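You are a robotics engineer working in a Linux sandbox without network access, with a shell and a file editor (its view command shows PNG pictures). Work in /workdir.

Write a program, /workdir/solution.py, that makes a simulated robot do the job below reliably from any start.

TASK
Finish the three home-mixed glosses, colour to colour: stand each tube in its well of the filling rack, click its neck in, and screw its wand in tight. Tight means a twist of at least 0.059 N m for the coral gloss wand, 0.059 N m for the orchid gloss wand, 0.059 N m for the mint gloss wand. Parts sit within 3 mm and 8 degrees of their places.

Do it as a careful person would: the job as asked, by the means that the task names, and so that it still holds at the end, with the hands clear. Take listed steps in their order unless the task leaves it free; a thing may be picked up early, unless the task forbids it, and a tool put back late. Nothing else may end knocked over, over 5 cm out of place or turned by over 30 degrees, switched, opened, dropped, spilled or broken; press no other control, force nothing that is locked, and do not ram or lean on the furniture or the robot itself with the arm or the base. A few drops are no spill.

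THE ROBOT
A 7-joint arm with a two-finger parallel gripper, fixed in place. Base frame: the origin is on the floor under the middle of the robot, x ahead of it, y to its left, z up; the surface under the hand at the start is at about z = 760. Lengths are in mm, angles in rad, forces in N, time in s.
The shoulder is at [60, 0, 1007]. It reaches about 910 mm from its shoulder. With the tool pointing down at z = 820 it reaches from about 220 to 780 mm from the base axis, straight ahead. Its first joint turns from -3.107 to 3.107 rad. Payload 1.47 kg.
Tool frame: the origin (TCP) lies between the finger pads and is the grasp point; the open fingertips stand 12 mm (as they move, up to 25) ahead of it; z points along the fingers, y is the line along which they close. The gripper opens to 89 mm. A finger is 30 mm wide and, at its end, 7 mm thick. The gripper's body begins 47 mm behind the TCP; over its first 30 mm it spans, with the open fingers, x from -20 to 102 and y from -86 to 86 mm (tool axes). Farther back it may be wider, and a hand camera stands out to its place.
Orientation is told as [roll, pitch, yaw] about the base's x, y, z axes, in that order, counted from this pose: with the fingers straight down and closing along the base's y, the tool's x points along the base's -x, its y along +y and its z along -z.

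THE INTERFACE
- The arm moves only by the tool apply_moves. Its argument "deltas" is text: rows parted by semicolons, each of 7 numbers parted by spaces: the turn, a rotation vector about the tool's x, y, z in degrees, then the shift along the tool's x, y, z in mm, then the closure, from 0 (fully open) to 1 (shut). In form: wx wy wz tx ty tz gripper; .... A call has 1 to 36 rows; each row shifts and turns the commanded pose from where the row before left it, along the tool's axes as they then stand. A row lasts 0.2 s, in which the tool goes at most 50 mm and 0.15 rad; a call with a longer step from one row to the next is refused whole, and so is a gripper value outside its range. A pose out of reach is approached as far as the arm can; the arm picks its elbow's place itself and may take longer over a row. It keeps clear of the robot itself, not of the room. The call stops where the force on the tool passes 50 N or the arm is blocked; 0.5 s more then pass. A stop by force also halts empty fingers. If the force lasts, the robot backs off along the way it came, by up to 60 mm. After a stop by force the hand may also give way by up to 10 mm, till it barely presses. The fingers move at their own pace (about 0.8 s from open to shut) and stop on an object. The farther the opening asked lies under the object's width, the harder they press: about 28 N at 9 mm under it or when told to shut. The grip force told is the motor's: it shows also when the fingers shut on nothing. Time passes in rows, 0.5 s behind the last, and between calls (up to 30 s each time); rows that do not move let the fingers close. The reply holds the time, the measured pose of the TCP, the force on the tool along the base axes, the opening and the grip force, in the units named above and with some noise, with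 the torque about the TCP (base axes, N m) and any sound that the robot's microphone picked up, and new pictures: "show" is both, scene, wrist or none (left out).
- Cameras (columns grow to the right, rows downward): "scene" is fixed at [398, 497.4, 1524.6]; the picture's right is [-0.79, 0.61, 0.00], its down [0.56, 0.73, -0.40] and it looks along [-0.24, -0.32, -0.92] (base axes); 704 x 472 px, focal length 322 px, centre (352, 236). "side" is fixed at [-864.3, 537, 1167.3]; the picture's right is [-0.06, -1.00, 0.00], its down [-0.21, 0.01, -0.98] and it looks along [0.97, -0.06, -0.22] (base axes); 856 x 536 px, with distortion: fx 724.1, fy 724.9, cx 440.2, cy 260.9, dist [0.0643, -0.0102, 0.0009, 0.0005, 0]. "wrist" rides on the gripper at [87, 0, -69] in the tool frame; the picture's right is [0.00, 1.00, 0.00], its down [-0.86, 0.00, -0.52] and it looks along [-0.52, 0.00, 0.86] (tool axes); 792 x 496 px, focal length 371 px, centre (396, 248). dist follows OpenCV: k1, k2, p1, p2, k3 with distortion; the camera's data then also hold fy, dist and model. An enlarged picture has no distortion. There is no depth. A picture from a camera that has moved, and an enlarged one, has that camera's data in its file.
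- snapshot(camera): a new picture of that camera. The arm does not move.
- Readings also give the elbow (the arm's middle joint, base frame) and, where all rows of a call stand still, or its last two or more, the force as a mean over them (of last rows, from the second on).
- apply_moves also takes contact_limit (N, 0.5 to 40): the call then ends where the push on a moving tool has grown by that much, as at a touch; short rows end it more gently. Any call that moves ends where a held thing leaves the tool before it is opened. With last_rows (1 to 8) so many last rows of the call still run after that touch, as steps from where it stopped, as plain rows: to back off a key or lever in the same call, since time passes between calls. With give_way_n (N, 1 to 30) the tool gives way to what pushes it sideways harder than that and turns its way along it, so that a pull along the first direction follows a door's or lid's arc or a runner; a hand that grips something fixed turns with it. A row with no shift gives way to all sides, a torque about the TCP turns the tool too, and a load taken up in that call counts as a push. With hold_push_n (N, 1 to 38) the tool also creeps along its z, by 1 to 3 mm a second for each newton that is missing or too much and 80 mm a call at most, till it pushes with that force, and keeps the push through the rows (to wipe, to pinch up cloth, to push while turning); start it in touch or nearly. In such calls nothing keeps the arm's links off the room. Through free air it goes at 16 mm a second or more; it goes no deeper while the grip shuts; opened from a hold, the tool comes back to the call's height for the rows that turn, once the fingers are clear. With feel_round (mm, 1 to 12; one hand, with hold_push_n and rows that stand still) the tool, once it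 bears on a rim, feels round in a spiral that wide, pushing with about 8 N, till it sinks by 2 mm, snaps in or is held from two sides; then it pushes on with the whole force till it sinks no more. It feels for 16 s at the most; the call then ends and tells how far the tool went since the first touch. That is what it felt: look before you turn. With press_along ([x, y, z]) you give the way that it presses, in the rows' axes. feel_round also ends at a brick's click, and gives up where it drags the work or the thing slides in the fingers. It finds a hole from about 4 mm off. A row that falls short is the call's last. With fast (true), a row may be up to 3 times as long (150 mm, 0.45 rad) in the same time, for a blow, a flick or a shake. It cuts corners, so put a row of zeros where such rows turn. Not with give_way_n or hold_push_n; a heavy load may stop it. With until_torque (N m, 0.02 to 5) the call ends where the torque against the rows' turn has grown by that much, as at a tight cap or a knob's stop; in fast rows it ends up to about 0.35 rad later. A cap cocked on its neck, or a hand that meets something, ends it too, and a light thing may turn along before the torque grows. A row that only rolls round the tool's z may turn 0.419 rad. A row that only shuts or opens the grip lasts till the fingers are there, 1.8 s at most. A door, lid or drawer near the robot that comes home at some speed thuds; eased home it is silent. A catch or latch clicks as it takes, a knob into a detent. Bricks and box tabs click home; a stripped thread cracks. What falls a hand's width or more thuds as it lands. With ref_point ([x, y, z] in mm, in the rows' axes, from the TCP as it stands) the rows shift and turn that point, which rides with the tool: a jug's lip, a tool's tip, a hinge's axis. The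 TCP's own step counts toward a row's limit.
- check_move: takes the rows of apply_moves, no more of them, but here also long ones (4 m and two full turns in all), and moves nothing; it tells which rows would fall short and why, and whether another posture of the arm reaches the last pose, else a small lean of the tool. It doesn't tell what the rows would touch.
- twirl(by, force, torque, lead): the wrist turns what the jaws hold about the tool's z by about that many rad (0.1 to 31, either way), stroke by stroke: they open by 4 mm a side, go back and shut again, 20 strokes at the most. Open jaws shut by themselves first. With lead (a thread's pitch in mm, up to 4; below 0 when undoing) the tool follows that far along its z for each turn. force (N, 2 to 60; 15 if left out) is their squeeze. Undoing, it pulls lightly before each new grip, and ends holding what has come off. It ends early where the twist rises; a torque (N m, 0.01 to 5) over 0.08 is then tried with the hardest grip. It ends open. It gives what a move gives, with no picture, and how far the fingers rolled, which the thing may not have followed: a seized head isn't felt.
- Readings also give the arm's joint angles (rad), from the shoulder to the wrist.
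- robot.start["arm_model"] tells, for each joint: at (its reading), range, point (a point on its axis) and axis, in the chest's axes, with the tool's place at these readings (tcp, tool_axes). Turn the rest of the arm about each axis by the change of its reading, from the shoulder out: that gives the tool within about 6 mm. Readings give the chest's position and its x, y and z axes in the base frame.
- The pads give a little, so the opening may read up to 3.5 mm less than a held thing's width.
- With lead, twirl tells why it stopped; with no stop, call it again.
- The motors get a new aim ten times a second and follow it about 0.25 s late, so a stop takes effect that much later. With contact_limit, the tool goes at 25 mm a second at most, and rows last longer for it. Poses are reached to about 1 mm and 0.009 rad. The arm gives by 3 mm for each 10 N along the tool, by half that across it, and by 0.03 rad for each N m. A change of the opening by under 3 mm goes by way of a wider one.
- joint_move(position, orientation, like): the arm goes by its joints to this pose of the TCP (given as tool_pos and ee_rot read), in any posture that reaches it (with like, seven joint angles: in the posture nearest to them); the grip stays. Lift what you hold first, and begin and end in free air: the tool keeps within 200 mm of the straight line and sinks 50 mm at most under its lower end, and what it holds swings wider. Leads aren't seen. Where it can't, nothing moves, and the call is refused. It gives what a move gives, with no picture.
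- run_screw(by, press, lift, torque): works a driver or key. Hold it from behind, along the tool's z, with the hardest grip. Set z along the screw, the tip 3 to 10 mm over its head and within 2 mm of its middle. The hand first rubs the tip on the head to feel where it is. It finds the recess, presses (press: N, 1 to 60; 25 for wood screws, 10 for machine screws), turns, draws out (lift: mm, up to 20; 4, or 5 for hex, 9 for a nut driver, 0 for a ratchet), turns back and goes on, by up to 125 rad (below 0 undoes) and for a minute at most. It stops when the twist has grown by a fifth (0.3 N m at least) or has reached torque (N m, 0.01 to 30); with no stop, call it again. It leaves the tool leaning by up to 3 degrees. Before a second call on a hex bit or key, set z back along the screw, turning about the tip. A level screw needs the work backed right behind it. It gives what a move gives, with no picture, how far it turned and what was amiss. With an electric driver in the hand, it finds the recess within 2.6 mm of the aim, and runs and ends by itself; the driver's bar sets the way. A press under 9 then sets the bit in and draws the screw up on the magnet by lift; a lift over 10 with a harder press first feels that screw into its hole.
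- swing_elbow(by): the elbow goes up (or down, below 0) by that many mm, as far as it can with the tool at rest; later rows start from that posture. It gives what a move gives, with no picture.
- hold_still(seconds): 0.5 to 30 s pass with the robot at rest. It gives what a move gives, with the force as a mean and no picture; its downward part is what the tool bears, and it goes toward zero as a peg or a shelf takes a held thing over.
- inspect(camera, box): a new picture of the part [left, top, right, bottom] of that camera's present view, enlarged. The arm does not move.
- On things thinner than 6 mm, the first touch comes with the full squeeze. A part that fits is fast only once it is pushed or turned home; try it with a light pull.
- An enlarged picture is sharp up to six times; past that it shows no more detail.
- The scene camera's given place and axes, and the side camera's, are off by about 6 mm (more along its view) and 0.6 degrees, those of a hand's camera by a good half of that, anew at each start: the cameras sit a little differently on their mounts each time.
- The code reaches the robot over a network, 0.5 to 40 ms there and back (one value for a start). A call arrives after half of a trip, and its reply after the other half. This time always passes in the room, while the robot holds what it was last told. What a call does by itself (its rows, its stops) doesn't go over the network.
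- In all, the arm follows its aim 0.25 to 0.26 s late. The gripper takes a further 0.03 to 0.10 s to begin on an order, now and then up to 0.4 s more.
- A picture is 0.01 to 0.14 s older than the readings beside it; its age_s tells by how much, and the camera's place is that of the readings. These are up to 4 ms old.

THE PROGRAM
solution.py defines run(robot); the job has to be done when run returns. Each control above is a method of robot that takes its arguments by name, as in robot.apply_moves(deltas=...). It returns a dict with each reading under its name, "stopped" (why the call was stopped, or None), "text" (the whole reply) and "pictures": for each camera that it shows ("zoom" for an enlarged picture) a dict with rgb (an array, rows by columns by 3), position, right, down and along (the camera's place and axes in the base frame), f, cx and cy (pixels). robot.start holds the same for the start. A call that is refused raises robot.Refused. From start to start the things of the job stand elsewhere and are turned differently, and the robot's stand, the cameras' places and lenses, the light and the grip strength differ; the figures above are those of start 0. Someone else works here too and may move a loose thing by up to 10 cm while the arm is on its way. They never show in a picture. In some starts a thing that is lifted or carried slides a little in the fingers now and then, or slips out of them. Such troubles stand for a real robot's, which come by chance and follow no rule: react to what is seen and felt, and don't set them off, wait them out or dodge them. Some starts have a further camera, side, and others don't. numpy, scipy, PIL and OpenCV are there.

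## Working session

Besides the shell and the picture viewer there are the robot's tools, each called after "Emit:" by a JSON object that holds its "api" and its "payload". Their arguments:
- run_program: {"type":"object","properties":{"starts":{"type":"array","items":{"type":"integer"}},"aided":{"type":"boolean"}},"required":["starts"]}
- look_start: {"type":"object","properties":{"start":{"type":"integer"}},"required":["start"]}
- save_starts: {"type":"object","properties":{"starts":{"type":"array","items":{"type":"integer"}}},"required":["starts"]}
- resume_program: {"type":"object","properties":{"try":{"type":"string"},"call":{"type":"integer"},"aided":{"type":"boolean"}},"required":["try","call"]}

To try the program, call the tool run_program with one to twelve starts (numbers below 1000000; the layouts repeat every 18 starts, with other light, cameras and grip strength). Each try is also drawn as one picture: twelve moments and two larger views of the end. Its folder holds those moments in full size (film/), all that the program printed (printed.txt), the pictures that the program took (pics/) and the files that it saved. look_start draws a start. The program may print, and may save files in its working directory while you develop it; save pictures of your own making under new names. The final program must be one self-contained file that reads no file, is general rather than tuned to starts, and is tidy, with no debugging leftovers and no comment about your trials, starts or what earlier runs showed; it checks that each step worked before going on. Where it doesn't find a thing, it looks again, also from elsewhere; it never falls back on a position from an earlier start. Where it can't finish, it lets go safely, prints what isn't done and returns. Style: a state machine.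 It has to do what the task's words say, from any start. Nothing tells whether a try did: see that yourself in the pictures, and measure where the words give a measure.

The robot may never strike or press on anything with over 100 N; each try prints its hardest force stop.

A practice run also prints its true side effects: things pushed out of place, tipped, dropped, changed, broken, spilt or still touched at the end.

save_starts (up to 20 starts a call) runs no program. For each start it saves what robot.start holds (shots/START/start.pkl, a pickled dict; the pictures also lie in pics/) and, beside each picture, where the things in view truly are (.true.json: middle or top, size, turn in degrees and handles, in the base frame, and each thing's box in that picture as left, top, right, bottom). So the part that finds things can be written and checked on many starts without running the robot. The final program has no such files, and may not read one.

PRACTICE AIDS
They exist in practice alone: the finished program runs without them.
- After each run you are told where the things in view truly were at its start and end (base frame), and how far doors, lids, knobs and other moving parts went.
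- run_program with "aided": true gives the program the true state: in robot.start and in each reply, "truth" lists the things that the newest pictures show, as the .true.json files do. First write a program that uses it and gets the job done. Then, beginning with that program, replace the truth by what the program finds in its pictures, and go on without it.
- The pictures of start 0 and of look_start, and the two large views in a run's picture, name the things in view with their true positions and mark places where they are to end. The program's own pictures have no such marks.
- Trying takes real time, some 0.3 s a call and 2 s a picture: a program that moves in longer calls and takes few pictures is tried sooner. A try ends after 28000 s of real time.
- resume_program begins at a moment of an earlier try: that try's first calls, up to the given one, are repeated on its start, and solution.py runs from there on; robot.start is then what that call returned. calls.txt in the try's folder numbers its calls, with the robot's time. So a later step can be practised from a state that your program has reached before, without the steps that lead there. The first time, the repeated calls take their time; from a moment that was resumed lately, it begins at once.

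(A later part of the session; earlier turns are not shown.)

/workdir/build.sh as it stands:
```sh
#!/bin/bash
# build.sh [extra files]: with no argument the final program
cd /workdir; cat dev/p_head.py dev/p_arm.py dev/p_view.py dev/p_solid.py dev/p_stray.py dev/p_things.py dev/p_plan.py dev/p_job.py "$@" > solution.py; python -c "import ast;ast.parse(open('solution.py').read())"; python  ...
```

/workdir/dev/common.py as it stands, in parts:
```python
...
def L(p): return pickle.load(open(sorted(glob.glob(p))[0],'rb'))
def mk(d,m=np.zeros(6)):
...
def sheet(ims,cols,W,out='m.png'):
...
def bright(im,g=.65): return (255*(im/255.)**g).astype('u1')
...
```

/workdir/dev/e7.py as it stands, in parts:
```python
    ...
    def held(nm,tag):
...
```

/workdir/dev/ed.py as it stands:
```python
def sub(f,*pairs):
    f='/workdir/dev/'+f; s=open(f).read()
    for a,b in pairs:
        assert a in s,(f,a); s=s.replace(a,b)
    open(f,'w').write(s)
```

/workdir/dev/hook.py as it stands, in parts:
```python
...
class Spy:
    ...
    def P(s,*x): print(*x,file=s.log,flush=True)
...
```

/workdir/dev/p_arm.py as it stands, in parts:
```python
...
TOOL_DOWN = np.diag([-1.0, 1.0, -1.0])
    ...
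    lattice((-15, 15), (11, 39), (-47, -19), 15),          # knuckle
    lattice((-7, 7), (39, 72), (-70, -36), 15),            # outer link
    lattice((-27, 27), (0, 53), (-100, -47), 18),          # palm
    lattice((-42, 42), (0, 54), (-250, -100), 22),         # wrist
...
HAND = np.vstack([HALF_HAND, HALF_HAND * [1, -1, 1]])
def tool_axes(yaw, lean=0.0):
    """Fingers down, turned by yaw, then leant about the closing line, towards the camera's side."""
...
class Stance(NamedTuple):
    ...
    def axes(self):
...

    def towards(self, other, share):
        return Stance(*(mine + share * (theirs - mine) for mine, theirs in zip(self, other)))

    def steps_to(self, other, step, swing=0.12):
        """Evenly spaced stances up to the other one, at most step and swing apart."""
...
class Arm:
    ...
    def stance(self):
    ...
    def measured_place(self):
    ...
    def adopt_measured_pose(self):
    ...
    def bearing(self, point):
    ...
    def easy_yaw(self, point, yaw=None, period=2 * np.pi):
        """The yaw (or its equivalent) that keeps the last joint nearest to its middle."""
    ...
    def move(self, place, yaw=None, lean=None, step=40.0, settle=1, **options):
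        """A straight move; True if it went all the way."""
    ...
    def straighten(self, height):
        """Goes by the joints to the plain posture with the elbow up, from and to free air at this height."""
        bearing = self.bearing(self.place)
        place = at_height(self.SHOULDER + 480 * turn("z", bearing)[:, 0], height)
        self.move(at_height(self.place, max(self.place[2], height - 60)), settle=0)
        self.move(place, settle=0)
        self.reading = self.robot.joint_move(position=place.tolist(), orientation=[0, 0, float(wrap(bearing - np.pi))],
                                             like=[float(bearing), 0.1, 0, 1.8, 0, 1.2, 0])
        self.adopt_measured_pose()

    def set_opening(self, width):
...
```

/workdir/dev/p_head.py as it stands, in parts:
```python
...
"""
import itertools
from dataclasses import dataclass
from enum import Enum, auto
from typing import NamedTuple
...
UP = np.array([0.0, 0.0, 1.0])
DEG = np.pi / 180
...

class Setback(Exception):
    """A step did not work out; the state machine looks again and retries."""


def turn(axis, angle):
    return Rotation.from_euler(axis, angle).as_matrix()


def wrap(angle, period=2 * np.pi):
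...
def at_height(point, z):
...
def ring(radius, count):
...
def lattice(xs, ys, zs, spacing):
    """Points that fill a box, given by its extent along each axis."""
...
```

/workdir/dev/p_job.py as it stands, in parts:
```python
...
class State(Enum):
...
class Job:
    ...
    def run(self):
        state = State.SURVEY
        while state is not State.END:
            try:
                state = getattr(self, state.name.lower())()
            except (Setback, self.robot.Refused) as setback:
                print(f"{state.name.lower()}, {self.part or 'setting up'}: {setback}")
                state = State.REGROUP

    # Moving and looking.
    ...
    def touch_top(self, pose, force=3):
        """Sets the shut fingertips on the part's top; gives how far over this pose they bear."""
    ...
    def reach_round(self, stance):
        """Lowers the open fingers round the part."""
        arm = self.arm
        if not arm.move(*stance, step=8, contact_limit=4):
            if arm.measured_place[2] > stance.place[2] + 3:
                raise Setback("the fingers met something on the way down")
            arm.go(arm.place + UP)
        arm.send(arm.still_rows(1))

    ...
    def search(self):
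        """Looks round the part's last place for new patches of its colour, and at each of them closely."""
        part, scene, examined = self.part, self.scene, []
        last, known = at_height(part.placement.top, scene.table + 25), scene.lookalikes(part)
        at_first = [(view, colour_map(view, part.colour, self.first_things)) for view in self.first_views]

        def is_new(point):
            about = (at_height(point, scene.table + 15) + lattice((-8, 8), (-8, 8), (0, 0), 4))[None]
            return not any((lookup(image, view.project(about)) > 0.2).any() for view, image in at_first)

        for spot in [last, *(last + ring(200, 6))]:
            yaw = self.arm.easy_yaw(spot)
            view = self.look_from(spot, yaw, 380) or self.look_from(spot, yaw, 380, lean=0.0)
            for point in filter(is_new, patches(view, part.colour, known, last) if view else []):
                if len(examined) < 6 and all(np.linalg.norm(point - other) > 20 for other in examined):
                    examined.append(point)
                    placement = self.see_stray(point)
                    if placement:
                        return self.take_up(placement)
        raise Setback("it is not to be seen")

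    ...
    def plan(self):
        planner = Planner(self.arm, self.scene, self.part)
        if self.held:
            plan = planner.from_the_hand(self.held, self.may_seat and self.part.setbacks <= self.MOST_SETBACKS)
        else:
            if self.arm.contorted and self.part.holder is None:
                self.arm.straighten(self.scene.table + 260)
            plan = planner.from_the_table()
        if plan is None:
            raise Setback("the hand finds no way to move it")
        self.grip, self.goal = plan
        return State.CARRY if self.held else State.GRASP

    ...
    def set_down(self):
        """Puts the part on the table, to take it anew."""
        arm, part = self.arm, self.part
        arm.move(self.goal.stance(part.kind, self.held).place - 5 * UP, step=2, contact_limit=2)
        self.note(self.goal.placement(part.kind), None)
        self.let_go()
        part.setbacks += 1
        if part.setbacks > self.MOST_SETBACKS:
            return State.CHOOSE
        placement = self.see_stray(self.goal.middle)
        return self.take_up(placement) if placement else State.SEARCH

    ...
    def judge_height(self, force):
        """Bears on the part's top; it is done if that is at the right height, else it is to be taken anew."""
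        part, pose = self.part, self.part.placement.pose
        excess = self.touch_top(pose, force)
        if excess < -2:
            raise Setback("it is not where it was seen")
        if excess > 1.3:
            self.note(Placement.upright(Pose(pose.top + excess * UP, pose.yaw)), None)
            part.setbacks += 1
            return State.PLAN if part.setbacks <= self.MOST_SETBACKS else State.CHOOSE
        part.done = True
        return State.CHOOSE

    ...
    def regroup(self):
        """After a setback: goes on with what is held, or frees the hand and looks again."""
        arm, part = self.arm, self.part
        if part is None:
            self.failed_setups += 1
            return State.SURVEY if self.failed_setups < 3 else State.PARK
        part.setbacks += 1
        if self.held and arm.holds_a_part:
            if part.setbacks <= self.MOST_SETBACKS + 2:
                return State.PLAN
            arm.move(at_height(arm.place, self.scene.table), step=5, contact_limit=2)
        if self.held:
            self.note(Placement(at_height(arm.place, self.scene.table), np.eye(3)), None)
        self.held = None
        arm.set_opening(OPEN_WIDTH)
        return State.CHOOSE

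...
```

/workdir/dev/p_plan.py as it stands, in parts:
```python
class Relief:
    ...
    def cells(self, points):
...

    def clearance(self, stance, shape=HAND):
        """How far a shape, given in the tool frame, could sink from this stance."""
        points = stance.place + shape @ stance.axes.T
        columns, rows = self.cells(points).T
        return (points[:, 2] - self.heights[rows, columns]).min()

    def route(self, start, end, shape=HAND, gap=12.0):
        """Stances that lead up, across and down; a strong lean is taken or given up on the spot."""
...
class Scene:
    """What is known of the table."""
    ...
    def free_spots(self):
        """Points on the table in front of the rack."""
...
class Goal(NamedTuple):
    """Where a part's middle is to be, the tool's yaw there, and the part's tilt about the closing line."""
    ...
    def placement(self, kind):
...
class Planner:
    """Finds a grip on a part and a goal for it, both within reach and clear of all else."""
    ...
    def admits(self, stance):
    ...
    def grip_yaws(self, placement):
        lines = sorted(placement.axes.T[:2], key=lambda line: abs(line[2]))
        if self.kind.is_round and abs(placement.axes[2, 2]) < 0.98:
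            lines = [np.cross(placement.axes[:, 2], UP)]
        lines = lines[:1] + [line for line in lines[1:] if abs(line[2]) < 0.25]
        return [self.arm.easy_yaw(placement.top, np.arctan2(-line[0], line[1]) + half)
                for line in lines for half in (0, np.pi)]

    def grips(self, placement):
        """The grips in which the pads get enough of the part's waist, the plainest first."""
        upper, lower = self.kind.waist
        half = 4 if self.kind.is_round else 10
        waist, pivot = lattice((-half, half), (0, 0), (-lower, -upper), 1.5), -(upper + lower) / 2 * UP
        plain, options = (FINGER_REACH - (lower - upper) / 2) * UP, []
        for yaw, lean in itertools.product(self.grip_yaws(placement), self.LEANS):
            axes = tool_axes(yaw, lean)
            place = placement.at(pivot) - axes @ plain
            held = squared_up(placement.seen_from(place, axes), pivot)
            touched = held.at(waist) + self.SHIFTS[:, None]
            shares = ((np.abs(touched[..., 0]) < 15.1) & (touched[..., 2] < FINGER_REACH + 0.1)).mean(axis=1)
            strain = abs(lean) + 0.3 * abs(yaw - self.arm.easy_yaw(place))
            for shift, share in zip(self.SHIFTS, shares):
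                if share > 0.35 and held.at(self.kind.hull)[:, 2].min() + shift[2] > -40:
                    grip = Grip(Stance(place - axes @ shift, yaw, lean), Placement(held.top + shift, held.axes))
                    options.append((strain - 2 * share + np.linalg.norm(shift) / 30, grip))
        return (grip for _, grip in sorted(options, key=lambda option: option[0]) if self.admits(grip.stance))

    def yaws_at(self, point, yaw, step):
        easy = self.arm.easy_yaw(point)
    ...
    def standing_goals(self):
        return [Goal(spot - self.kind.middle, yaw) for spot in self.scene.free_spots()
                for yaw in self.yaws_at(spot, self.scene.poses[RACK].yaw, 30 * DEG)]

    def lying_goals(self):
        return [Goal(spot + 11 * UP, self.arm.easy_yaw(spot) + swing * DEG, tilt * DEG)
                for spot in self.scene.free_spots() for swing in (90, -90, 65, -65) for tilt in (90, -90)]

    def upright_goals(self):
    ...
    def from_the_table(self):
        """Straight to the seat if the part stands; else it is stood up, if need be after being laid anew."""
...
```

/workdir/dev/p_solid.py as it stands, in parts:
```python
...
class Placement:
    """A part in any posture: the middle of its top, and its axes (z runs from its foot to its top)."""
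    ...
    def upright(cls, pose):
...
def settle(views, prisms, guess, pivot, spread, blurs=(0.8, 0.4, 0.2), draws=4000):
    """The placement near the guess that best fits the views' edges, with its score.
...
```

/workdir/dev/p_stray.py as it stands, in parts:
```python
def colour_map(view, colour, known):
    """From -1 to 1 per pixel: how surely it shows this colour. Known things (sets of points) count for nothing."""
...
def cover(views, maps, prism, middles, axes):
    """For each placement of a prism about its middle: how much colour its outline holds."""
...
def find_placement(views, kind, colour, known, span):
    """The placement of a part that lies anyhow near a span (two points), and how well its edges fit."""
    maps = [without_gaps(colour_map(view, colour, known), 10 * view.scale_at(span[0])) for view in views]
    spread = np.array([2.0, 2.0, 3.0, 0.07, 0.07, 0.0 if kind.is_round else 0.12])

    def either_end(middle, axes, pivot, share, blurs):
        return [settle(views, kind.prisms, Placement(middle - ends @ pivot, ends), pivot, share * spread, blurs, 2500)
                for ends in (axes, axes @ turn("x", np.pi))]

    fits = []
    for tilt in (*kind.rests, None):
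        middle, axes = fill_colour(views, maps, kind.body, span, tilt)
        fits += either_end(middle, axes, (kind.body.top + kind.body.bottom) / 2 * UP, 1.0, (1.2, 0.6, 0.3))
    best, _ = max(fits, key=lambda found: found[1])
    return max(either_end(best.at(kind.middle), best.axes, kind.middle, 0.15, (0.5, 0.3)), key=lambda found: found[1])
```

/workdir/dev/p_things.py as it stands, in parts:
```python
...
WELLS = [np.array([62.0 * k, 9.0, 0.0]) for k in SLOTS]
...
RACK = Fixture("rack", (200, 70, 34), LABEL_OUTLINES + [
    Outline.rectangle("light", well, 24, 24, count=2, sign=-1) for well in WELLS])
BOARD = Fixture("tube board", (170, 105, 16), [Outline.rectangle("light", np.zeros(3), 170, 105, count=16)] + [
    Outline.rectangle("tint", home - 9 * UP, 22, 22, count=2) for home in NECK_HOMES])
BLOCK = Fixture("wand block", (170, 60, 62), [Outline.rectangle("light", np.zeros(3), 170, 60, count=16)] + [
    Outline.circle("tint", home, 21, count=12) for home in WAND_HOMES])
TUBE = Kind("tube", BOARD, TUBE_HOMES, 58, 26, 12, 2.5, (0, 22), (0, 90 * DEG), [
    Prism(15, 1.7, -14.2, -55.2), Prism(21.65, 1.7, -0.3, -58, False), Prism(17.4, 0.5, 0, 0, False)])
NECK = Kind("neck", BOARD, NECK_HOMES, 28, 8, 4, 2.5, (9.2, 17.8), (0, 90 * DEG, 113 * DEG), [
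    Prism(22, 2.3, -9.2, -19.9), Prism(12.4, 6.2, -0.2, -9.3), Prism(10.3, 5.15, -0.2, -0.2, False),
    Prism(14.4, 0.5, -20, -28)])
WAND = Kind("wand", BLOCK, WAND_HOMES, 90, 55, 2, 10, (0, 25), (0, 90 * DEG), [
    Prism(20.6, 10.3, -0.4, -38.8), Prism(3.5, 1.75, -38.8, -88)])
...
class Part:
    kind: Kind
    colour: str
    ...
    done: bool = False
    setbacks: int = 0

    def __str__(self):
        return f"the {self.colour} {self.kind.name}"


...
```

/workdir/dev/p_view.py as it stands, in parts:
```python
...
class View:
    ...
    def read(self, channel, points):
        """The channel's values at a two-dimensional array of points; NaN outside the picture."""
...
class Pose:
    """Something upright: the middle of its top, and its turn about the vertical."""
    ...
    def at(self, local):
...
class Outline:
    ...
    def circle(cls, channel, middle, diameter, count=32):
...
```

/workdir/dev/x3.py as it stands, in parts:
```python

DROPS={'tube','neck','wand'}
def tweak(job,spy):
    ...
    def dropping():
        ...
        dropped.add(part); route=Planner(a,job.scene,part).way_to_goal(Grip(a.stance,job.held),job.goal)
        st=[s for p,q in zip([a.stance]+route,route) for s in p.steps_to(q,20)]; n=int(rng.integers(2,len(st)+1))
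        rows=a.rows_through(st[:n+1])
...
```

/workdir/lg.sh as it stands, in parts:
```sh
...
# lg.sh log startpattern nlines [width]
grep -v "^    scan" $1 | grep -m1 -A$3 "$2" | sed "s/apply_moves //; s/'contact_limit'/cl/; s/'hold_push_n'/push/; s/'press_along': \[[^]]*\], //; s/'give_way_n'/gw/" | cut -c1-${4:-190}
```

```bash
cd /workdir && ls runs/013_start0/*hand* ; cat > /tmp/h.py <<'E'
exec(open('/workdir/dev/common.py').read())
ims=[]
for f in sorted(glob.glob('runs/013_start0/*hand*.pkl')):
    d=pickle.load(open(f,'rb')); p=d['pic']; r=d['rep']; print(f,r['tool_pos'],r['ee_rot'],r['opening'],p['f'],p['rgb'].shape)
    A=np.array([p['right'],p['down'],p['along']]).T; R=turn('xyz',r['ee_rot'])@TOOL_DOWN
    q=(np.array(r['tool_pos'])+HAND@R.T-p['position'])@A; u=q[:,:2]/q[:,2:]*p['f']+[p['cx'],p['cy']]
    im=bright(p['rgb'],.5).copy(); k=2; im=cv2.resize(im,None,fx=k,fy=k,interpolation=cv2.INTER_CUBIC)
    c=((np.array(r['tool_pos'])-p['position'])@A); c=c[:2]/c[2]*p['f']+[p['cx'],p['cy']]
    if '0_38' in f and '-90' not in f:
        im2=im.copy()
        for x in u: cv2.circle(im2,tuple(np.rint(x*k).astype(int).tolist()),2,(255,0,0),-1)
        for i in (im,im2): ims.append(i[max(0,int(c[1]*k)-500):int(c[1]*k)+150,int(c[0]*k)-400:int(c[0]*k)+400])
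sheet(ims,2,800)
E
python3 /tmp/h.py
```

```text
runs/013_start0/003_hand0_38.pkl
runs/013_start0/006_hand0_22.pkl
runs/013_start0/009_hand0_70.pkl
runs/013_start0/012_hand-90_38.pkl
runs/013_start0/003_hand0_38.pkl [35.4, 505.7, 1101.9] [0.0, 0.0, 0.0] 38.2 1638.6 (537, 856, 3)
runs/013_start0/006_hand0_22.pkl [35.4, 505.7, 1101.8] [0.0, 0.0, 0.0] 22.1 1638.6 (537, 856, 3)
runs/013_start0/009_hand0_70.pkl [35.4, 505.7, 1101.9] [0.0, 0.0, 0.0] 69.6 1638.6 (537, 856, 3)
runs/013_start0/012_hand-90_38.pkl [35.2, 505.7, 1102.1] [0.0, -0.002, -1.571] 38.2 1638.6 (537, 856, 3)
```

View /workdir/m.png

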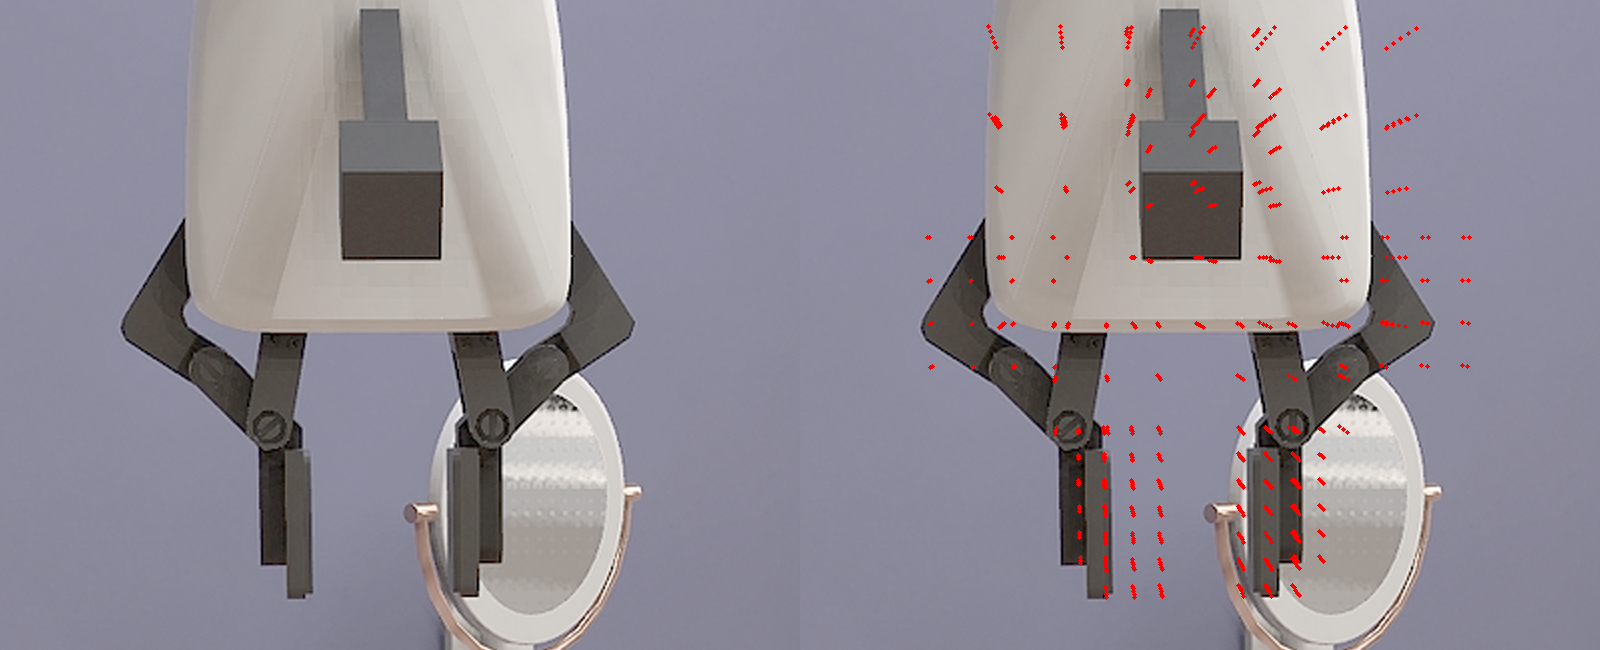

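```bash
cd /workdir && cat > /tmp/e3.py <<'E'
exec(open('/workdir/dev/ed.py').read())
sub('p_arm.py',
('''    lattice((-7, 7), (39, 72), (-70, -36), 15),            # outer link
''','''    lattice((-7, 7), (39, 50), (-36, -25), 6),             # outer link, lower end
    lattice((-7, 7), (50, 72), (-70, -34), 12),            # outer link
'''),
('''        place = at_height(self.SHOULDER + 480 * turn("z", bearing)[:, 0], height)
        self.move(at_height(self.place, max(self.place[2], height - 60)), settle=0)
        self.move(place, settle=0)
        self.reading = self.robot.joint_move(position=place.tolist(), orientation=[0, 0, float(wrap(bearing - np.pi))],
                                             like=[float(bearing), 0.1, 0, 1.8, 0, 1.2, 0])
        self.adopt_measured_pose()
''','''        place = at_height(self.SHOULDER + 560 * turn("z", bearing)[:, 0], height)
        self.move(at_height(self.place, max(self.place[2], height - 60)), settle=0)
        self.move(place, settle=0)
        with contextlib.suppress(self.robot.Refused):
            self.reading = self.robot.joint_move(position=place.tolist(), orientation=[0, 0, wrap(bearing - np.pi)],
                                                 like=[bearing, 0.22, 0, 1.62, 0, 1.3, 0])
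        self.adopt_measured_pose()
'''),
('''        bearing = self.bearing(self.place)
        place = at_height(self.SHOULDER + 560''','''        bearing = float(self.bearing(self.place))
        place = at_height(self.SHOULDER + 560'''),
('''    def towards(self, other, share):''','''    def resembles(self, other):
        return (np.linalg.norm(self.place - other.place) < 8
                and np.hypot(self.yaw - other.yaw, self.lean - other.lean) < 10 * DEG)

    def towards(self, other, share):'''))
sub('p_head.py',('import itertools\nfrom dataclasses import dataclass\n','import contextlib\nimport itertools\nfrom dataclasses import dataclass, field\n'),
('''class Setback(Exception):
    """A step did not work out; the state machine looks again and retries."""
''','''class Setback(Exception):
    """A step did not work out; the state machine looks again and retries."""


class Impasse(Setback):
    """A setback that a retry is unlikely to mend."""
'''))
sub('p_things.py',('''    setbacks: int = 0
''','''    setbacks: int = 0
    blocked: list = field(default_factory=list)  # stances in which the hand could not get at it
'''))
sub('p_plan.py',
('''            lines = [np.cross(placement.axes[:, 2], UP)]
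        lines = lines[:1]''','''            lines = [np.cross(placement.axes[:, 2], UP)]
        elif self.kind.is_round and self.part.holder is None:
            lines = ring(1, 12)[:6]
        lines = [lines[0]]'''),
('''                if share > 0.35 and held.at(self.kind.hull)[:, 2].min() + shift[2] > -40:
''','''                sideways, _, ahead = (held.at(self.kind.hull) + shift).T
                if share > 0.35 and np.all(ahead > np.where(sideways < 40, -40, -58)):
'''),
('''        return (grip for _, grip in sorted(options, key=lambda option: option[0]) if self.admits(grip.stance))
''','''        return (grip for _, grip in sorted(options, key=lambda option: option[0])
                if self.admits(grip.stance) and not any(map(grip.stance.resembles, self.part.blocked)))
'''),
('''        return [Goal(spot - self.kind.middle, yaw) for spot in self.scene.free_spots()
                for yaw in self.yaws_at(spot, self.scene.poses[RACK].yaw, 30 * DEG)]
''','''        return self.with_room(Goal(spot - self.kind.middle, yaw) for spot in self.scene.free_spots()
                              for yaw in self.yaws_at(spot, self.scene.poses[RACK].yaw, 30 * DEG))
'''),
('''        return [Goal(spot + 11 * UP, self.arm.easy_yaw(spot) + swing * DEG, tilt * DEG)
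                for spot in self.scene.free_spots() for swing in (90, -90, 65, -65) for tilt in (90, -90)]
''','''        return self.with_room(Goal(spot + 11 * UP, self.arm.easy_yaw(spot) + swing * DEG, tilt * DEG)
                              for spot in self.scene.free_spots() for swing in (90, -90, 65, -65) for tilt in (90, -90))

    def with_room(self, goals):
        room = lattice((-16, 16), (-16, 16), (-self.kind.length - 5, 5), 8)
        return [goal for goal in goals if self.relief.at(goal.placement(self.kind).at(room)).max() < self.scene.table + 1]
'''),
('''    def clearance(self, stance, shape=HAND):
        """How far a shape, given in the tool frame, could sink from this stance."""
        points = stance.place + shape @ stance.axes.T
        columns, rows = self.cells(points).T
        return (points[:, 2] - self.heights[rows, columns]).min()
''','''    def at(self, points):
        columns, rows = self.cells(points).T
        return self.heights[rows, columns]

    def clearance(self, stance, shape=HAND):
        """How far a shape, given in the tool frame, could sink from this stance."""
        points = stance.place + shape @ stance.axes.T
        return (points[:, 2] - self.at(points)).min()
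'''))
sub('p_job.py',
('''                state = State.REGROUP
''','''                self.count_setback(4 if isinstance(setback, Impasse) else 1)
                state = State.REGROUP

    def count_setback(self, weight=1):
        """Gives whether the part is still worth a try."""
        if self.part is None:
            self.failed_setups += 1
            return self.failed_setups < 3
        self.part.setbacks += weight
        return self.part.setbacks <= self.MOST_SETBACKS
'''),
('raise Setback("it is not to be seen")','raise Impasse("it is not to be seen")'),
('raise Setback("the hand finds no way to move it")','raise Impasse("the hand finds no way to move it")'),
('''            if arm.measured_place[2] > stance.place[2] + 3:
''','''            if arm.measured_place[2] > stance.place[2] + 3:
                self.part.blocked.append(stance)
'''),
('''        part.setbacks += 1
        if part.setbacks > self.MOST_SETBACKS:
            return State.CHOOSE
''','''        if not self.count_setback():
            return State.CHOOSE
'''),
('''            part.setbacks += 1
            return State.PLAN if part.setbacks <= self.MOST_SETBACKS else State.CHOOSE
''','''            return State.PLAN if self.count_setback() else State.CHOOSE
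'''),
('''            self.failed_setups += 1
            return State.SURVEY if self.failed_setups < 3 else State.PARK
        part.setbacks += 1
''','''            return State.SURVEY if self.failed_setups < 3 else State.PARK
'''),
('''        part, pose = self.part, self.part.placement.pose
        excess = self.touch_top(pose, force)''','''        pose = self.part.placement.pose
        excess = self.touch_top(pose, force)'''),
('''else State.CHOOSE
        part.done = True''','''else State.CHOOSE
        self.part.done = True'''))
E
python3 /tmp/e3.py; ./build.sh; grep -n "def grip_yaws" -A12 dev/p_plan.py; cat dev/s1.py
```

```text
1481 solution.py
144:    def grip_yaws(self, placement):
145-        lines = sorted(placement.axes.T[:2], key=lambda line: abs(line[2]))
146-        if self.kind.is_round and abs(placement.axes[2, 2]) < 0.98:
147-            lines = [np.cross(placement.axes[:, 2], UP)]
148-        elif self.kind.is_round and self.part.holder is None:
149-            lines = ring(1, 12)[:6]
150-        lines = [lines[0]] + [line for line in lines[1:] if abs(line[2]) < 0.25]
151-        return [self.arm.easy_yaw(placement.top, np.arctan2(-line[0], line[1]) + half)
152-                for line in lines for half in (0, np.pi)]
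153-
154-    def grips(self, placement):
155-        """The grips in which the pads get enough of the part's waist, the plainest first."""
156-        upper, lower = self.kind.waist
exec(open('/workdir/dev/common.py').read())
K=dict(tube=TUBE,neck=NECK,wand=WAND)
ims=[]; rng=np.random.default_rng(1)
for run in sorted(glob.glob(sys.argv[1])):
  for kn in sys.argv[2].split(','):
    for col in HUES:
        fs=sorted(glob.glob(f'{run}/*_stray_{kn}_{col}.pkl'))
        if len(fs)<2: continue
        ds=[pickle.load(open(f,'rb')) for f in fs]; vs=[mk(d,d['mount']) for d in ds]; T=ds[-1]['T']; t=T[f'{col} gloss {kn}']; c=np.array(t['centre'],float)
        r=T['filling rack']; rack=Pose(at_height(r['centre'],794),r['yaw']*DEG); lab=LABELS[list(HUES).index(col)]
        known=[rack.at(lab+BOX_CORNERS*[56,26,0]),rack.at(lab+[0,-15,0]+BOX_CORNERS*[56,2,34])]
        for k2 in K:
            o=T.get(f'{col} gloss {k2}')
            if k2!=kn and o and np.linalg.norm(np.array(o['centre'])-c)<150: known.append(np.array(o['centre'])+(BOX_CORNERS+[0,0,.5])*[40,40,30])
        t0=time.time(); maps=[colour_map(v,col,known) for v in vs]
        c0=c+rng.normal(size=3)*3+(K[kn] is WAND)*0
        if kn=='wand':
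            m=maps[0]>0; ys,xs=np.nonzero(m); c0=vs[0].on_plane(np.array([xs.mean(),ys.mean()]),c[2])
        fits=find_placement(vs,col,known,K[kn],at_height(c0,765),at_height(c0,850)); sc=np.array([f[1] for f in fits])
        fits.sort(key=lambda f:-f[1]); pl=fits[0][0]
        print(run[-7:],kn,col,len(vs),sc,np.array([f[2] for f in fits]),'err',pl.at(-K[kn].length/2*UP)-c,'tilt %.0f true %d'%(np.arccos(pl.axes[2,2])/DEG,t['tilt']),'%.1fs'%(time.time()-t0),flush=True)
        for v in vs[:2]: ims.append(draw(v,K[kn].prisms,pl,bright(v.rgb))[:,100:692])
sheet(ims,8,210,sys.argv[3])
```

```bash
cd /workdir && export OMP_NUM_THREADS=1 && cat > dev/s4.py <<'E'
exec(open('/workdir/dev/common.py').read())
import re,itertools
K=dict(tube=TUBE,neck=NECK,wand=WAND)
def groups(run,kn):
    fs=[f for f in sorted(glob.glob(f'{run}/*_{kn}_*.pkl'),key=lambda f:int(f.split('/')[-1].split('_')[0])) if 'search' in f or 'set_down' in f]
    out=[];last=-99
    for f in fs:
        n=int(f.split('/')[-1].split('_')[0]); d=pickle.load(open(f,'rb'))
        if d['pic']['f']<380: last=-99; continue
        if n-last>5 or len(out[-1][1])==4: out.append((f,[]))
        out[-1][1].append(d); last=n
    return out
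for run in sorted(glob.glob(sys.argv[1])):
    for f,ds in groups(run,'tube'):
        if len(ds)<3: continue
        col=f[:-4].split('_')[-1]; t=ds[-1]['T'][f'{col} gloss tube']; vs=[mk(d,d['mount']) for d in ds]
        c=np.array(t['centre'],float); y=t['yaw']*DEG
        A=turn('z',y) if t['tilt']<5 else turn('z',y)@turn('x',np.pi/2)
        res=[]
        for A2 in (A,A@turn('x',np.pi)):
            p,s=settle(vs,TUBE.prisms,Placement(c-A2@TUBE.middle,A2),TUBE.middle,np.array([2.0,2.0,3.0,.07,.07,.12])*.2,(0.5,0.3),2500)
            maps=[colour_map(v,col,[]) for v in vs]
            res.append((s,cover(vs,maps,TUBE.body,p.at(-34.7*UP)[None],p.axes[None])[0]/len(vs)))
        print(f[5:],len(ds),t['tilt'],t['foot_top_z'],np.array(res).T.ravel(),flush=True)
E
python3 dev/s4.py 'runs/017_*'; python3 dev/s4.py 'runs/015_start8'
```

```text
017_start0/119_search_tube_orchid.pkl 4 90 [776.0, 798.0] [  0.36   0.31 353.73 197.73]
017_start0/144_set_down_tube_orchid.pkl 4 90 [760.0, 782.0] [  0.39   0.32 348.52 111.17]
017_start0/174_set_down_tube_orchid.pkl 4 0 [760.0, 818.0] [   0.46    0.44  -61.25 -110.05]
017_start0/244_search_tube_mint.pkl 4 90 [760.0, 782.0] [  0.3    0.34 210.77 210.75]
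017_start0/274_set_down_tube_mint.pkl 4 0 [760.0, 818.0] [   0.45    0.41 -107.7  -172.08]
017_start3/067_search_tube_coral.pkl 4 0 [794.0, 852.0] [ 0.56  0.53 74.86 11.56]
017_start3/138_search_tube_orchid.pkl 4 90 [760.0, 782.0] [  0.37   0.32 278.03  -0.55]
017_start3/164_set_down_tube_orchid.pkl 4 90 [760.0, 782.0] [  0.42   0.37 486.88 214.32]
017_start3/194_set_down_tube_orchid.pkl 4 0 [760.0, 818.0] [   0.44    0.42 -151.08 -131.17]
017_start3/267_search_tube_mint.pkl 4 90 [794.0, 816.0] [  0.41   0.36 351.49 227.02]
017_start3/296_set_down_tube_mint.pkl 4 0 [760.0, 818.0] [   0.4     0.38 -164.81 -153.35]
015_start8/163_search_tube_mint.pkl 4 0 [768.0, 826.0] [   0.44    0.44  -97.52 -170.33]
015_start8/191_search_tube_mint.pkl 4 0 [768.0, 826.0] [   0.43    0.44  -99.69 -153.81]
015_start8/219_search_tube_mint.pkl 4 0 [768.0, 826.0] [   0.43    0.44  -94.35 -171.19]
015_start8/247_search_tube_mint.pkl 4 0 [768.0, 826.0] [   0.44    0.44 -100.64 -176.15]
015_start8/275_search_tube_mint.pkl 4 0 [768.0, 826.0] [   0.42    0.43  -98.12 -167.74]
```

```bash
cd /workdir && export OMP_NUM_THREADS=1 && cat > dev/s5.py <<'E'
exec(open('/workdir/dev/common.py').read())
import json
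class A(Arm):
    def __init__(s): s.place=np.array([450.,400,1020]); s.yaw=-2.35; s.lean=0.; s.axes=tool_axes(s.yaw)
    def can_follow(s,r): return True
def scene_of(T):
    sc=Scene(); up=lambda t:Pose(at_height(t['centre'],t['foot_top_z'][1]),t['yaw']*DEG)
    sc.poses={RACK:up(T['filling rack']),BOARD:up(T['tube board']),BLOCK:up(T['wand block'])}; sc.slots=dict(coral=0,orchid=1,mint=2)
    for K,top in((TUBE,32),(NECK,52)):
        for c,i in sc.slots.items(): sc.parts.append(Part(K,c,None,Placement.upright(Pose(sc.poses[RACK].at(WELLS[i])+top*UP,sc.poses[RACK].yaw)),RACK,done=True))
    return sc
if __name__=='__main__':
  T=L('runs/017_start3/1585*')['T']
  for nm,pl in (('lying',Placement(np.array([505.3,294.3,770.2]),turn('z',np.arctan2(.682,.731))@turn('y',np.pi/2))),('flip',Placement(np.array([464.3,305.3,760]),turn('x',np.pi))),('flip2',Placement(np.array([400.,305.3,760]),turn('x',np.pi)))):
    sc=scene_of(T); p=Part(WAND,'mint',None,pl,None); sc.parts.append(p); t=time.time(); P=Planner(A(),sc,p); r=P.from_the_table()
    print(nm,len(list(P.grips(pl))),r and (r[0].stance,r[1],r[1].stance(WAND,r[0].held).lean/DEG),time.time()-t)
E
python3 dev/s5.py
```

```text
lying 12 (Stance(place=array([486.35, 276.62, 790.5 ]), yaw=np.float64(-2.3908585894831464), lean=np.float64(0.4188790204786391)), Goal(middle=array([388.75, 318.75, 771.  ]), yaw=np.float64(-0.8008407704726901), tilt=-1.5707963267948966, is_seat=False), np.float64(23.999999999999982)) 4.075729846954346
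flip 0 None 10.91108775138855
flip2 434 (Stance(place=array([381.78, 315.82, 787.78]), yaw=np.float64(-3.665191429188093), lean=np.float64(0.9424777960769379)), Goal(middle=array([388.75, 318.75, 771.  ]), yaw=np.float64(-0.8008407704726901), tilt=1.5707963267948966, is_seat=False), np.float64(-36.0)) 11.038473844528198
```

```bash
cd /workdir && python3 - <<'E'
exec(open('/workdir/dev/ed.py').read())
sub('p_stray.py',('''    best, _ = max(fits, key=lambda found: found[1])
    return max(either_end(best.at(kind.middle), best.axes, kind.middle, 0.15, (0.5, 0.3)), key=lambda found: found[1])
''','''    best, _ = max(fits, key=lambda found: found[1])
    fits = either_end(best.at(kind.middle), best.axes, kind.middle, 0.15, (0.5, 0.3))
    return max(fits, key=lambda found: found[1] + 0.008 * found[0].axes[2, 2])  # in doubt, the right way up
'''))
sub('x3.py',("DROPS={'tube','neck','wand'}","DROPS={'wand'}"),("n=int(rng.integers(2,len(st)+1))","n=min(len(st),int(len(a.stance.steps_to(route[0],20))+rng.integers(1,6)))"))
E
./build.sh dev/hook.py dev/x3.py
```

```text
1562 solution.py
```

Emit:
{"api": "run_program", "payload": {"starts": [1,6,16], "aided": true}}

```text
start 1: the program ran to its end; ended at 1079 s after 672 calls; force stops 0; side effects: none; picture: runs/018_start1/film.png
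truly, at the start (base frame, mm): coral gloss tube middle [146.0, 667.0, 795.0], turned -45.0 degrees; orchid gloss tube middle [185.0, 628.0, 795.0], turned -45.0 degrees; mint gloss tube middle [106.0, 707.0, 795.0], turned -45.0 degrees; coral gloss neck middle [146.0, 588.0, 782.0], turned -45.0 degrees; coral gloss wand middle [478.0, 329.0, 815.0], turned -57.0 degrees; orchid gloss neck middle [66.0, 667.0, 782.0], turned -45.0 degrees; orchid gloss wand middle [536.0, 234.0, 815.0], turned -57.0 degrees; mint gloss neck middle [106.0, 627.0, 782.0], turned -45.0 degrees; mint gloss wand middle [507.0, 282.0, 815.0], turned -57.0 degrees; tube board middle [126.0, 647.0, 768.0], turned -45.0 degrees; filling rack middle [322.0, 463.0, 777.0], turned -45.0 degrees
truly, at the end (base frame, mm): coral gloss tube middle [284.0, 514.0, 797.0], turned -45.0 degrees; orchid gloss tube middle [328.0, 469.0, 797.0], turned -48.0 degrees; mint gloss tube middle [372.0, 426.0, 797.0], turned -45.0 degrees; coral gloss neck middle [284.0, 514.0, 832.0], turned -46.0 degrees; coral gloss wand middle [473.0, 411.0, 770.0], turned -171.0 degrees; orchid gloss neck middle [328.0, 469.0, 832.0], turned -50.0 degrees; orchid gloss wand middle [328.0, 469.0, 831.0], turned 56.0 degrees; mint gloss neck middle [372.0, 426.0, 832.0], turned -46.0 degrees; mint gloss wand middle [480.0, 379.0, 774.0], turned 95.0 degrees; wand block middle [507.0, 282.0, 791.0], turned -58.0 degrees; nude lip gloss middle [557.0, 473.0, 767.0], turned -128.0 degrees; filling rack middle [322.0, 463.0, 777.0], turned -45.0 degrees; nude lip gloss wand middle [572.0, 462.0, 767.0], turned -128.0 degrees; clear lip gloss middle [570.0, 497.0, 767.0], turned -139.0 degrees; clear lip gloss wand middle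 [583.0, 482.0, 767.0], turned -139.0 degrees; coral lip gloss middle [601.0, 484.0, 767.0], turned 41.0 degrees
carry, the coral wand: dropped on purpose
search, the coral wand: it is not to be seen
search, the coral wand: it is not to be seen
search, the coral wand: it is not to be seen
carry, the orchid wand: dropped on purpose
carry, the mint wand: dropped on purpose
plan, the mint wand: the hand finds no way to move it
plan, the mint wand: the hand finds no way to move it
plan, the mint wand: the hand finds no way to move it
Not done: the coral wand, the mint wand

start 6: the program ran to its end; ended at 1573 s after 893 calls; force stops 0; side effects: none; picture: runs/018_start6/film.png
truly, at the start (base frame, mm): coral gloss tube middle [259.0, 601.0, 795.0], turned -74.0 degrees; orchid gloss tube middle [274.0, 548.0, 795.0], turned -74.0 degrees; mint gloss tube middle [243.0, 655.0, 795.0], turned -74.0 degrees; coral gloss neck middle [220.0, 532.0, 782.0], turned -74.0 degrees; coral gloss wand middle [551.0, 278.0, 815.0], turned -49.0 degrees; orchid gloss neck middle [189.0, 640.0, 782.0], turned -74.0 degrees; orchid gloss wand middle [623.0, 191.0, 815.0], turned -49.0 degrees; mint gloss neck middle [205.0, 586.0, 782.0], turned -74.0 degrees; mint gloss wand middle [587.0, 235.0, 815.0], turned -49.0 degrees; wand block middle [587.0, 234.0, 791.0], turned -50.0 degrees; filling rack middle [428.0, 428.0, 777.0], turned -45.0 degrees; nude lip gloss wand middle [647.0, 387.0, 767.0], turned -129.0 degrees; nude lip gloss middle [632.0, 399.0, 767.0], turned -129.0 degrees
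truly, at the end (base frame, mm): coral gloss tube middle [390.0, 478.0, 797.0], turned -138.0 degrees; orchid gloss tube middle [434.0, 434.0, 797.0], turned -138.0 degrees; mint gloss tube middle [478.0, 390.0, 797.0], turned -137.0 degrees; coral gloss neck middle [390.0, 478.0, 832.0], turned -138.0 degrees; coral gloss wand middle [390.0, 478.0, 831.0], turned -17.0 degrees; orchid gloss neck middle [434.0, 434.0, 832.0], turned -138.0 degrees; orchid gloss wand middle [434.0, 434.0, 831.0], turned 121.0 degrees; mint gloss neck middle [478.0, 390.0, 832.0], turned -138.0 degrees; mint gloss wand middle [478.0, 390.0, 831.0], turned -74.0 degrees; filling rack middle [428.0, 428.0, 777.0], turned -45.0 degrees; nude lip gloss middle [633.0, 399.0, 767.0], turned -129.0 degrees; wand block middle [587.0, 234.0, 791.0], turned -50.0 degrees; nude lip gloss wand middle [647.0, 387.0, 767.0], turned -129.0 degrees; slim cherry lipstick middle [612.0, 548.0, 766.0], turned 23.0 degrees; clear lip gloss middle [676.0, 462.0, 767.0], turned -139.0 degrees; coral lip gloss wand middle [694.0, 463.0, 767.0], turned 41.0 degrees
carry, the coral wand: dropped on purpose
check, the coral wand: it does not stand in its place
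search, the coral wand: it is not to be seen
carry, the orchid wand: dropped on purpose
carry, the orchid wand: the move stopped short (stopped in row 3: the held thing left the tool; the commanded pose is now the measured one)
carry, the mint wand: dropped on purpose
carry, the mint wand: the move stopped short (stopped in row 8: the held thing left the tool; the commanded pose is now the measured one)
All three glosses are finished.

start 16: the program ran to its end; ended at 1441 s after 892 calls; force stops 0; side effects: none; picture: runs/018_start16/film.png
truly, at the start (base frame, mm): coral gloss tube middle [303.0, 606.0, 795.0], turned -40.0 degrees; orchid gloss tube middle [346.0, 570.0, 795.0], turned -40.0 degrees; mint gloss tube middle [260.0, 642.0, 795.0], turned -40.0 degrees; coral gloss neck middle [311.0, 527.0, 782.0], turned -40.0 degrees; coral gloss wand middle [588.0, 279.0, 815.0], turned -39.0 degrees; orchid gloss neck middle [224.0, 599.0, 782.0], turned -40.0 degrees; orchid gloss wand middle [674.0, 208.0, 815.0], turned -39.0 degrees; mint gloss neck middle [267.0, 563.0, 782.0], turned -40.0 degrees; mint gloss wand middle [631.0, 243.0, 815.0], turned -39.0 degrees; filling rack middle [499.0, 428.0, 777.0], turned -45.0 degrees; wand block middle [631.0, 243.0, 791.0], turned -40.0 degrees; nude lip gloss middle [703.0, 399.0, 767.0], turned -129.0 degrees; nude lip gloss wand middle [718.0, 387.0, 767.0], turned -129.0 degrees; tube board middle [285.0, 585.0, 768.0], turned -40.0 degrees; slim cherry lipstick middle [683.0, 548.0, 766.0], turned 23.0 degrees; clear lip gloss middle [747.0, 462.0, 767.0], turned -139.0 degrees
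truly, at the end (base frame, mm): coral gloss tube middle [461.0, 478.0, 797.0], turned -45.0 degrees; orchid gloss tube middle [505.0, 434.0, 797.0], turned -45.0 degrees; mint gloss tube middle [548.0, 390.0, 797.0], turned -46.0 degrees; coral gloss neck middle [461.0, 478.0, 832.0], turned -44.0 degrees; coral gloss wand middle [423.0, 355.0, 770.0], turned 44.0 degrees; orchid gloss neck middle [505.0, 434.0, 832.0], turned -46.0 degrees; orchid gloss wand middle [427.0, 646.0, 771.0], turned 22.0 degrees; mint gloss neck middle [548.0, 390.0, 832.0], turned -47.0 degrees; mint gloss wand middle [678.0, 267.0, 771.0], turned 48.0 degrees; wand block middle [631.0, 243.0, 791.0], turned -40.0 degrees; nude lip gloss wand middle [718.0, 387.0, 767.0], turned -129.0 degrees; nude lip gloss middle [703.0, 399.0, 767.0], turned -129.0 degrees; filling rack middle [499.0, 428.0, 777.0], turned -45.0 degrees; clear lip gloss wand middle [760.0, 447.0, 767.0], turned -139.0 degrees; clear lip gloss middle [747.0, 462.0, 767.0], turned -139.0 degrees; coral lip gloss middle [777.0, 449.0, 767.0], turned 41.0 degrees
carry, the coral wand: dropped on purpose
insert, the coral wand: it does not go in
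insert, the coral wand: it does not go in
insert, the coral wand: it does not go in
insert, the coral wand: it does not go in
insert, the coral wand: it does not go in
carry, the orchid wand: dropped on purpose
insert, the orchid wand: it does not go in
plan, the orchid wand: the hand finds no way to move it
plan, the orchid wand: the hand finds no way to move it
plan, the orchid wand: the hand finds no way to move it
carry, the mint wand: dropped on purpose
plan, the mint wand: the hand finds no way to move it
plan, the mint wand: the hand finds no way to move it
plan, the mint wand: the hand finds no way to move it
Not done: the coral wand, the orchid wand, the mint wand
```

```bash
cd /workdir; f(){ sed -n "/$2/,\$p" $1 | grep -v "^    scan\|^    fit\|^choose\|^grasp\|^check_\|^click\|^carry\|^regroup\|^locate\|^plan\|^set_down\|find_fixture\|see_upright None\|touch_top\|SETBACK dropped" | sed "s/apply_moves //; s/'contact_limit'/cl/" | cut -c1-${4:-200} | head -$3; }; f runs/018_start1/log.txt "DROP the coral" 14; f runs/018_start1/log.txt "DROP the mint" 10;  f runs/018_start16/log.txt "DROP the coral" 48
```

```text
DROP the coral wand 8 of 20 [424.1 382.3 947.5]
search_wand_coral t 315.0 # 238
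    patches [[467.0, 435.0, 785.0], [600.0, 469.0, 785.0]]  
    patches [[473.0, 435.0, 785.0], [606.0, 475.0, 785.0]]  
    patches [[471.0, 439.0, 785.0], [603.0, 481.0, 785.0]]  
    patches [[464.0, 439.0, 785.0], [596.0, 480.0, 785.0]]  
    patches [[462.0, 435.0, 785.0], [429.0, 480.0, 785.0], [407.0, 490.0, 785.0], [515.0, 452.0, 785.0], [540.0, 374.0, 785.0], [554.0, 433.0, 785.0], [593.0, 393.0, 785.0], [617.0, 404.0, 785.0], [62
    patches [[616.0, 459.0, 785.0]]  
    find_placement (Pl([619.2 459.2 761.4],ax[ 0.673 -0.737  0.062]), 0.184)  
    see_stray None true [473.0, 411.0, 771.0] top 785.0 yaw -169.0 tilt 90 
    patches []  
    see_stray None true [473.0, 411.0, 771.0] top 785.0 yaw -169.0 tilt 90 
    patches []  
    see_stray None true [473.0, 411.0, 771.0] top 785.0 yaw -169.0 tilt 90 
DROP the mint wand 9 of 15 [437.7 352.4 946.2]
search_wand_mint t 903.5 # 587
    patches [[454.0, 376.0, 785.0]]  
    patches [[452.0, 378.0, 785.0]]  
    find_placement (Pl([434.8 375.8 770.5],ax[-0.992 -0.069 -0.101]), 0.492)  
    see_stray Pl([434.8 375.8 770.5],ax[-0.992 -0.069 -0.101]) true [480.0, 379.0, 774.0] top 790.0 yaw 95.0 tilt 94 
  SETBACK the hand finds no way to move it
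search_wand_mint t 971.3 # 624
    patches [[454.0, 376.0, 785.0]]  
    patches [[452.0, 377.0, 785.0]]  
DROP the coral wand 6 of 18 [567.2 313.  947.7]
search_wand_coral t 306.4 # 234
    patches [[541.0, 235.0, 785.0], [722.0, -55.0, 785.0]]  
    patches [[539.0, 233.0, 785.0]]  
    find_placement (Pl([524.3 245.8 770.1],ax[-0.767  0.641 -0.01 ]), 0.596)  
    see_stray Pl([524.3 245.8 770.1],ax[-0.767  0.641 -0.01 ]) true [559.0, 216.0, 771.0] top 782.0 yaw 50.0 tilt 90 
    grip ([524.4747 245.6658 789.3919], -3.838, 0.838) goal ([424.2225 353.6748 771.1095], -0.800, 1.571, False) lean 47
  #255 {cl: 4} t 367.4 [523.6, 245.4, 789.5] F [-0.8, 0.1, 0.3] op 37.6   
  #263 {cl: 2} t 383.6 [456.1, 320.0, 789.5] F [0.3, -0.3, 0.1] op 20.8  stopped in row 9: TOUCH 
    patches [[444.0, 334.0, 771.0]]  
    find_placement (Pl([456.8 321.  770.5],ax[ 0.701 -0.714 -0.011]), 0.654)  
    see_stray Pl([456.8 321.  770.5],ax[ 0.701 -0.714 -0.011]) true [425.0, 353.0, 771.0] top 782.0 yaw -136.0 tilt 90 
    grip ([451.4229 326.4737 790.9461], -3.936, -0.524) goal ([460.9653 478.486  836.1095], -1.286, 0.000, True) lean 61
  #285 {cl: 4} t 444.7 [451.5, 326.2, 790.5] F [0.5, -0.2, -0.1] op 38.0   
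insert_wand_coral t 457.7 # 292
    see_held None true [460.0, 478.0, 903.0] top 948.0 yaw 7.0 tilt 1 Pl([14.2 -0.1 15.7],ax[ 0.828  0.    -0.561])
  #306 {cl: 3} t 475.3 [467.4, 458.6, 930.5] F [0.0, -0.2, 1.4] op 21.3  stopped in row 5: TOUCH 
  #308 {cl: 3} t 477.7 [469.1, 459.0, 930.5] F [0.2, -0.2, 1.3] op 21.3  stopped in row 4: TOUCH 
  #310 {cl: 3} t 480.0 [468.1, 459.5, 930.4] F [0.8, -0.1, 1.1] op 21.3  stopped in row 4: TOUCH 
  #312 {cl: 3} t 482.4 [466.8, 459.4, 930.5] F [0.6, 0.6, 1.2] op 21.3  stopped in row 4: TOUCH 
  #314 {cl: 3} t 484.7 [466.6, 458.6, 930.4] F [0.1, 0.4, 0.9] op 21.3  stopped in row 3: TOUCH 
  #316 {cl: 3} t 487.8 [466.7, 456.9, 921.6] F [-0.5, -0.6, 1.8] op 21.3  stopped in row 7: TOUCH 
  #318 {cl: 3} t 490.1 [467.9, 456.8, 921.5] F [0.6, -0.3, 1.5] op 21.3  stopped in row 4: TOUCH 
  #320 {cl: 3} t 492.5 [470.0, 458.6, 921.6] F [1.1, -0.8, 1.1] op 21.3  stopped in row 4: TOUCH 
  #322 {cl: 3} t 494.8 [469.4, 460.3, 922.3] F [0.8, -0.8, 0.4] op 21.3  stopped in row 4: TOUCH 
  #324 {cl: 3} t 497.1 [468.1, 460.4, 922.2] F [-0.2, 0.8, 1.0] op 21.3  stopped in row 3: TOUCH 
  #326 {cl: 3} t 499.4 [466.7, 460.4, 922.3] F [0.0, 1.3, 0.6] op 21.3  stopped in row 3: TOUCH 
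  #328 {cl: 3} t 501.8 [465.4, 459.1, 922.0] F [0.1, 0.3, 1.6] op 21.3  stopped in row 4: TOUCH 
  #330 {cl: 3} t 504.1 [464.8, 457.0, 921.5] F [-0.6, -0.5, 1.4] op 21.3  stopped in row 4: TOUCH 
  #332 {cl: 3} t 506.4 [466.6, 456.2, 921.4] F [-0.5, -0.1, 0.9] op 21.3  stopped in row 3: TOUCH 
  #334 {cl: 3} t 508.8 [468.1, 456.4, 921.3] F [-0.3, 0.1, 2.4] op 21.3  stopped in row 4: TOUCH 
  #336 {cl: 3} t 511.2 [469.3, 456.8, 921.2] F [-0.1, 0.2, 1.4] op 21.3  stopped in row 4: TOUCH 
  SETBACK it does not go in
    grip ([467.2172 458.7209 944.8624], -1.286, 0.975) goal ([424.4138 353.7891 771.1095], -0.800, -1.571, False) lean -34
  #344 {cl: 2} t 522.8 [395.9, 383.7, 791.2] F [-1.0, 0.0, 0.7] op 21.3  stopped in row 9: TOUCH 
    patches [[406.0, 375.0, 771.0]]  
    find_placement (Pl([392.9 388.1 770.4],ax[-0.705  0.709 -0.016]), 0.631)  
    see_stray Pl([392.9 388.1 770.4],ax[-0.705  0.709 -0.016]) true [425.0, 356.0, 771.0] top 782.0 yaw 45.0 tilt 90 
    grip ([398.2902 382.6306 790.9665], -0.788, -0.524) goal ([461.1704 478.5963 836.1095], -1.286, 0.000, True) lean 61
  #366 {cl: 4} t 583.1 [398.0, 381.4, 790.9] F [-0.2, 0.7, 0.1] op 37.7   
insert_wand_coral t 593.2 # 373
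    see_held None true [461.0, 479.0, 903.0] top 948.0 yaw 17.0 tilt 1 Pl([16.1  0.  13.8],ax[ 0.824  0.    -0.567])
  #387 {cl: 3} t 610.9 [467.3, 459.1, 929.5] F [-0.1, 0.3, 1.6] op 21.0  stopped in row 4: TOUCH 
  #389 {cl: 3} t 613.2 [467.9, 459.4, 929.5] F [-0.8, 0.4, 0.9] op 21.0  stopped in row 4: TOUCH 
  #391 {cl: 3} t 615.4 [467.2, 459.6, 929.4] F [0.3, 0.6, 2.0] op 21.0  stopped in row 3: TOUCH 
  #393 {cl: 3} t 617.8 [466.7, 460.3, 929.2] F [-0.5, 0.0, 0.4] op 21.0  stopped in row 4: TOUCH 
  #395 {cl: 3} t 620.1 [466.3, 458.8, 929.3] F [-0.9, 0.5, 1.8] op 21.0  stopped in row 4: TOUCH 
  #397 {cl: 3} t 623.1 [467.1, 457.2, 920.4] F [-0.5, -0.8, 1.0] op 21.0  stopped in row 7: TOUCH 
```

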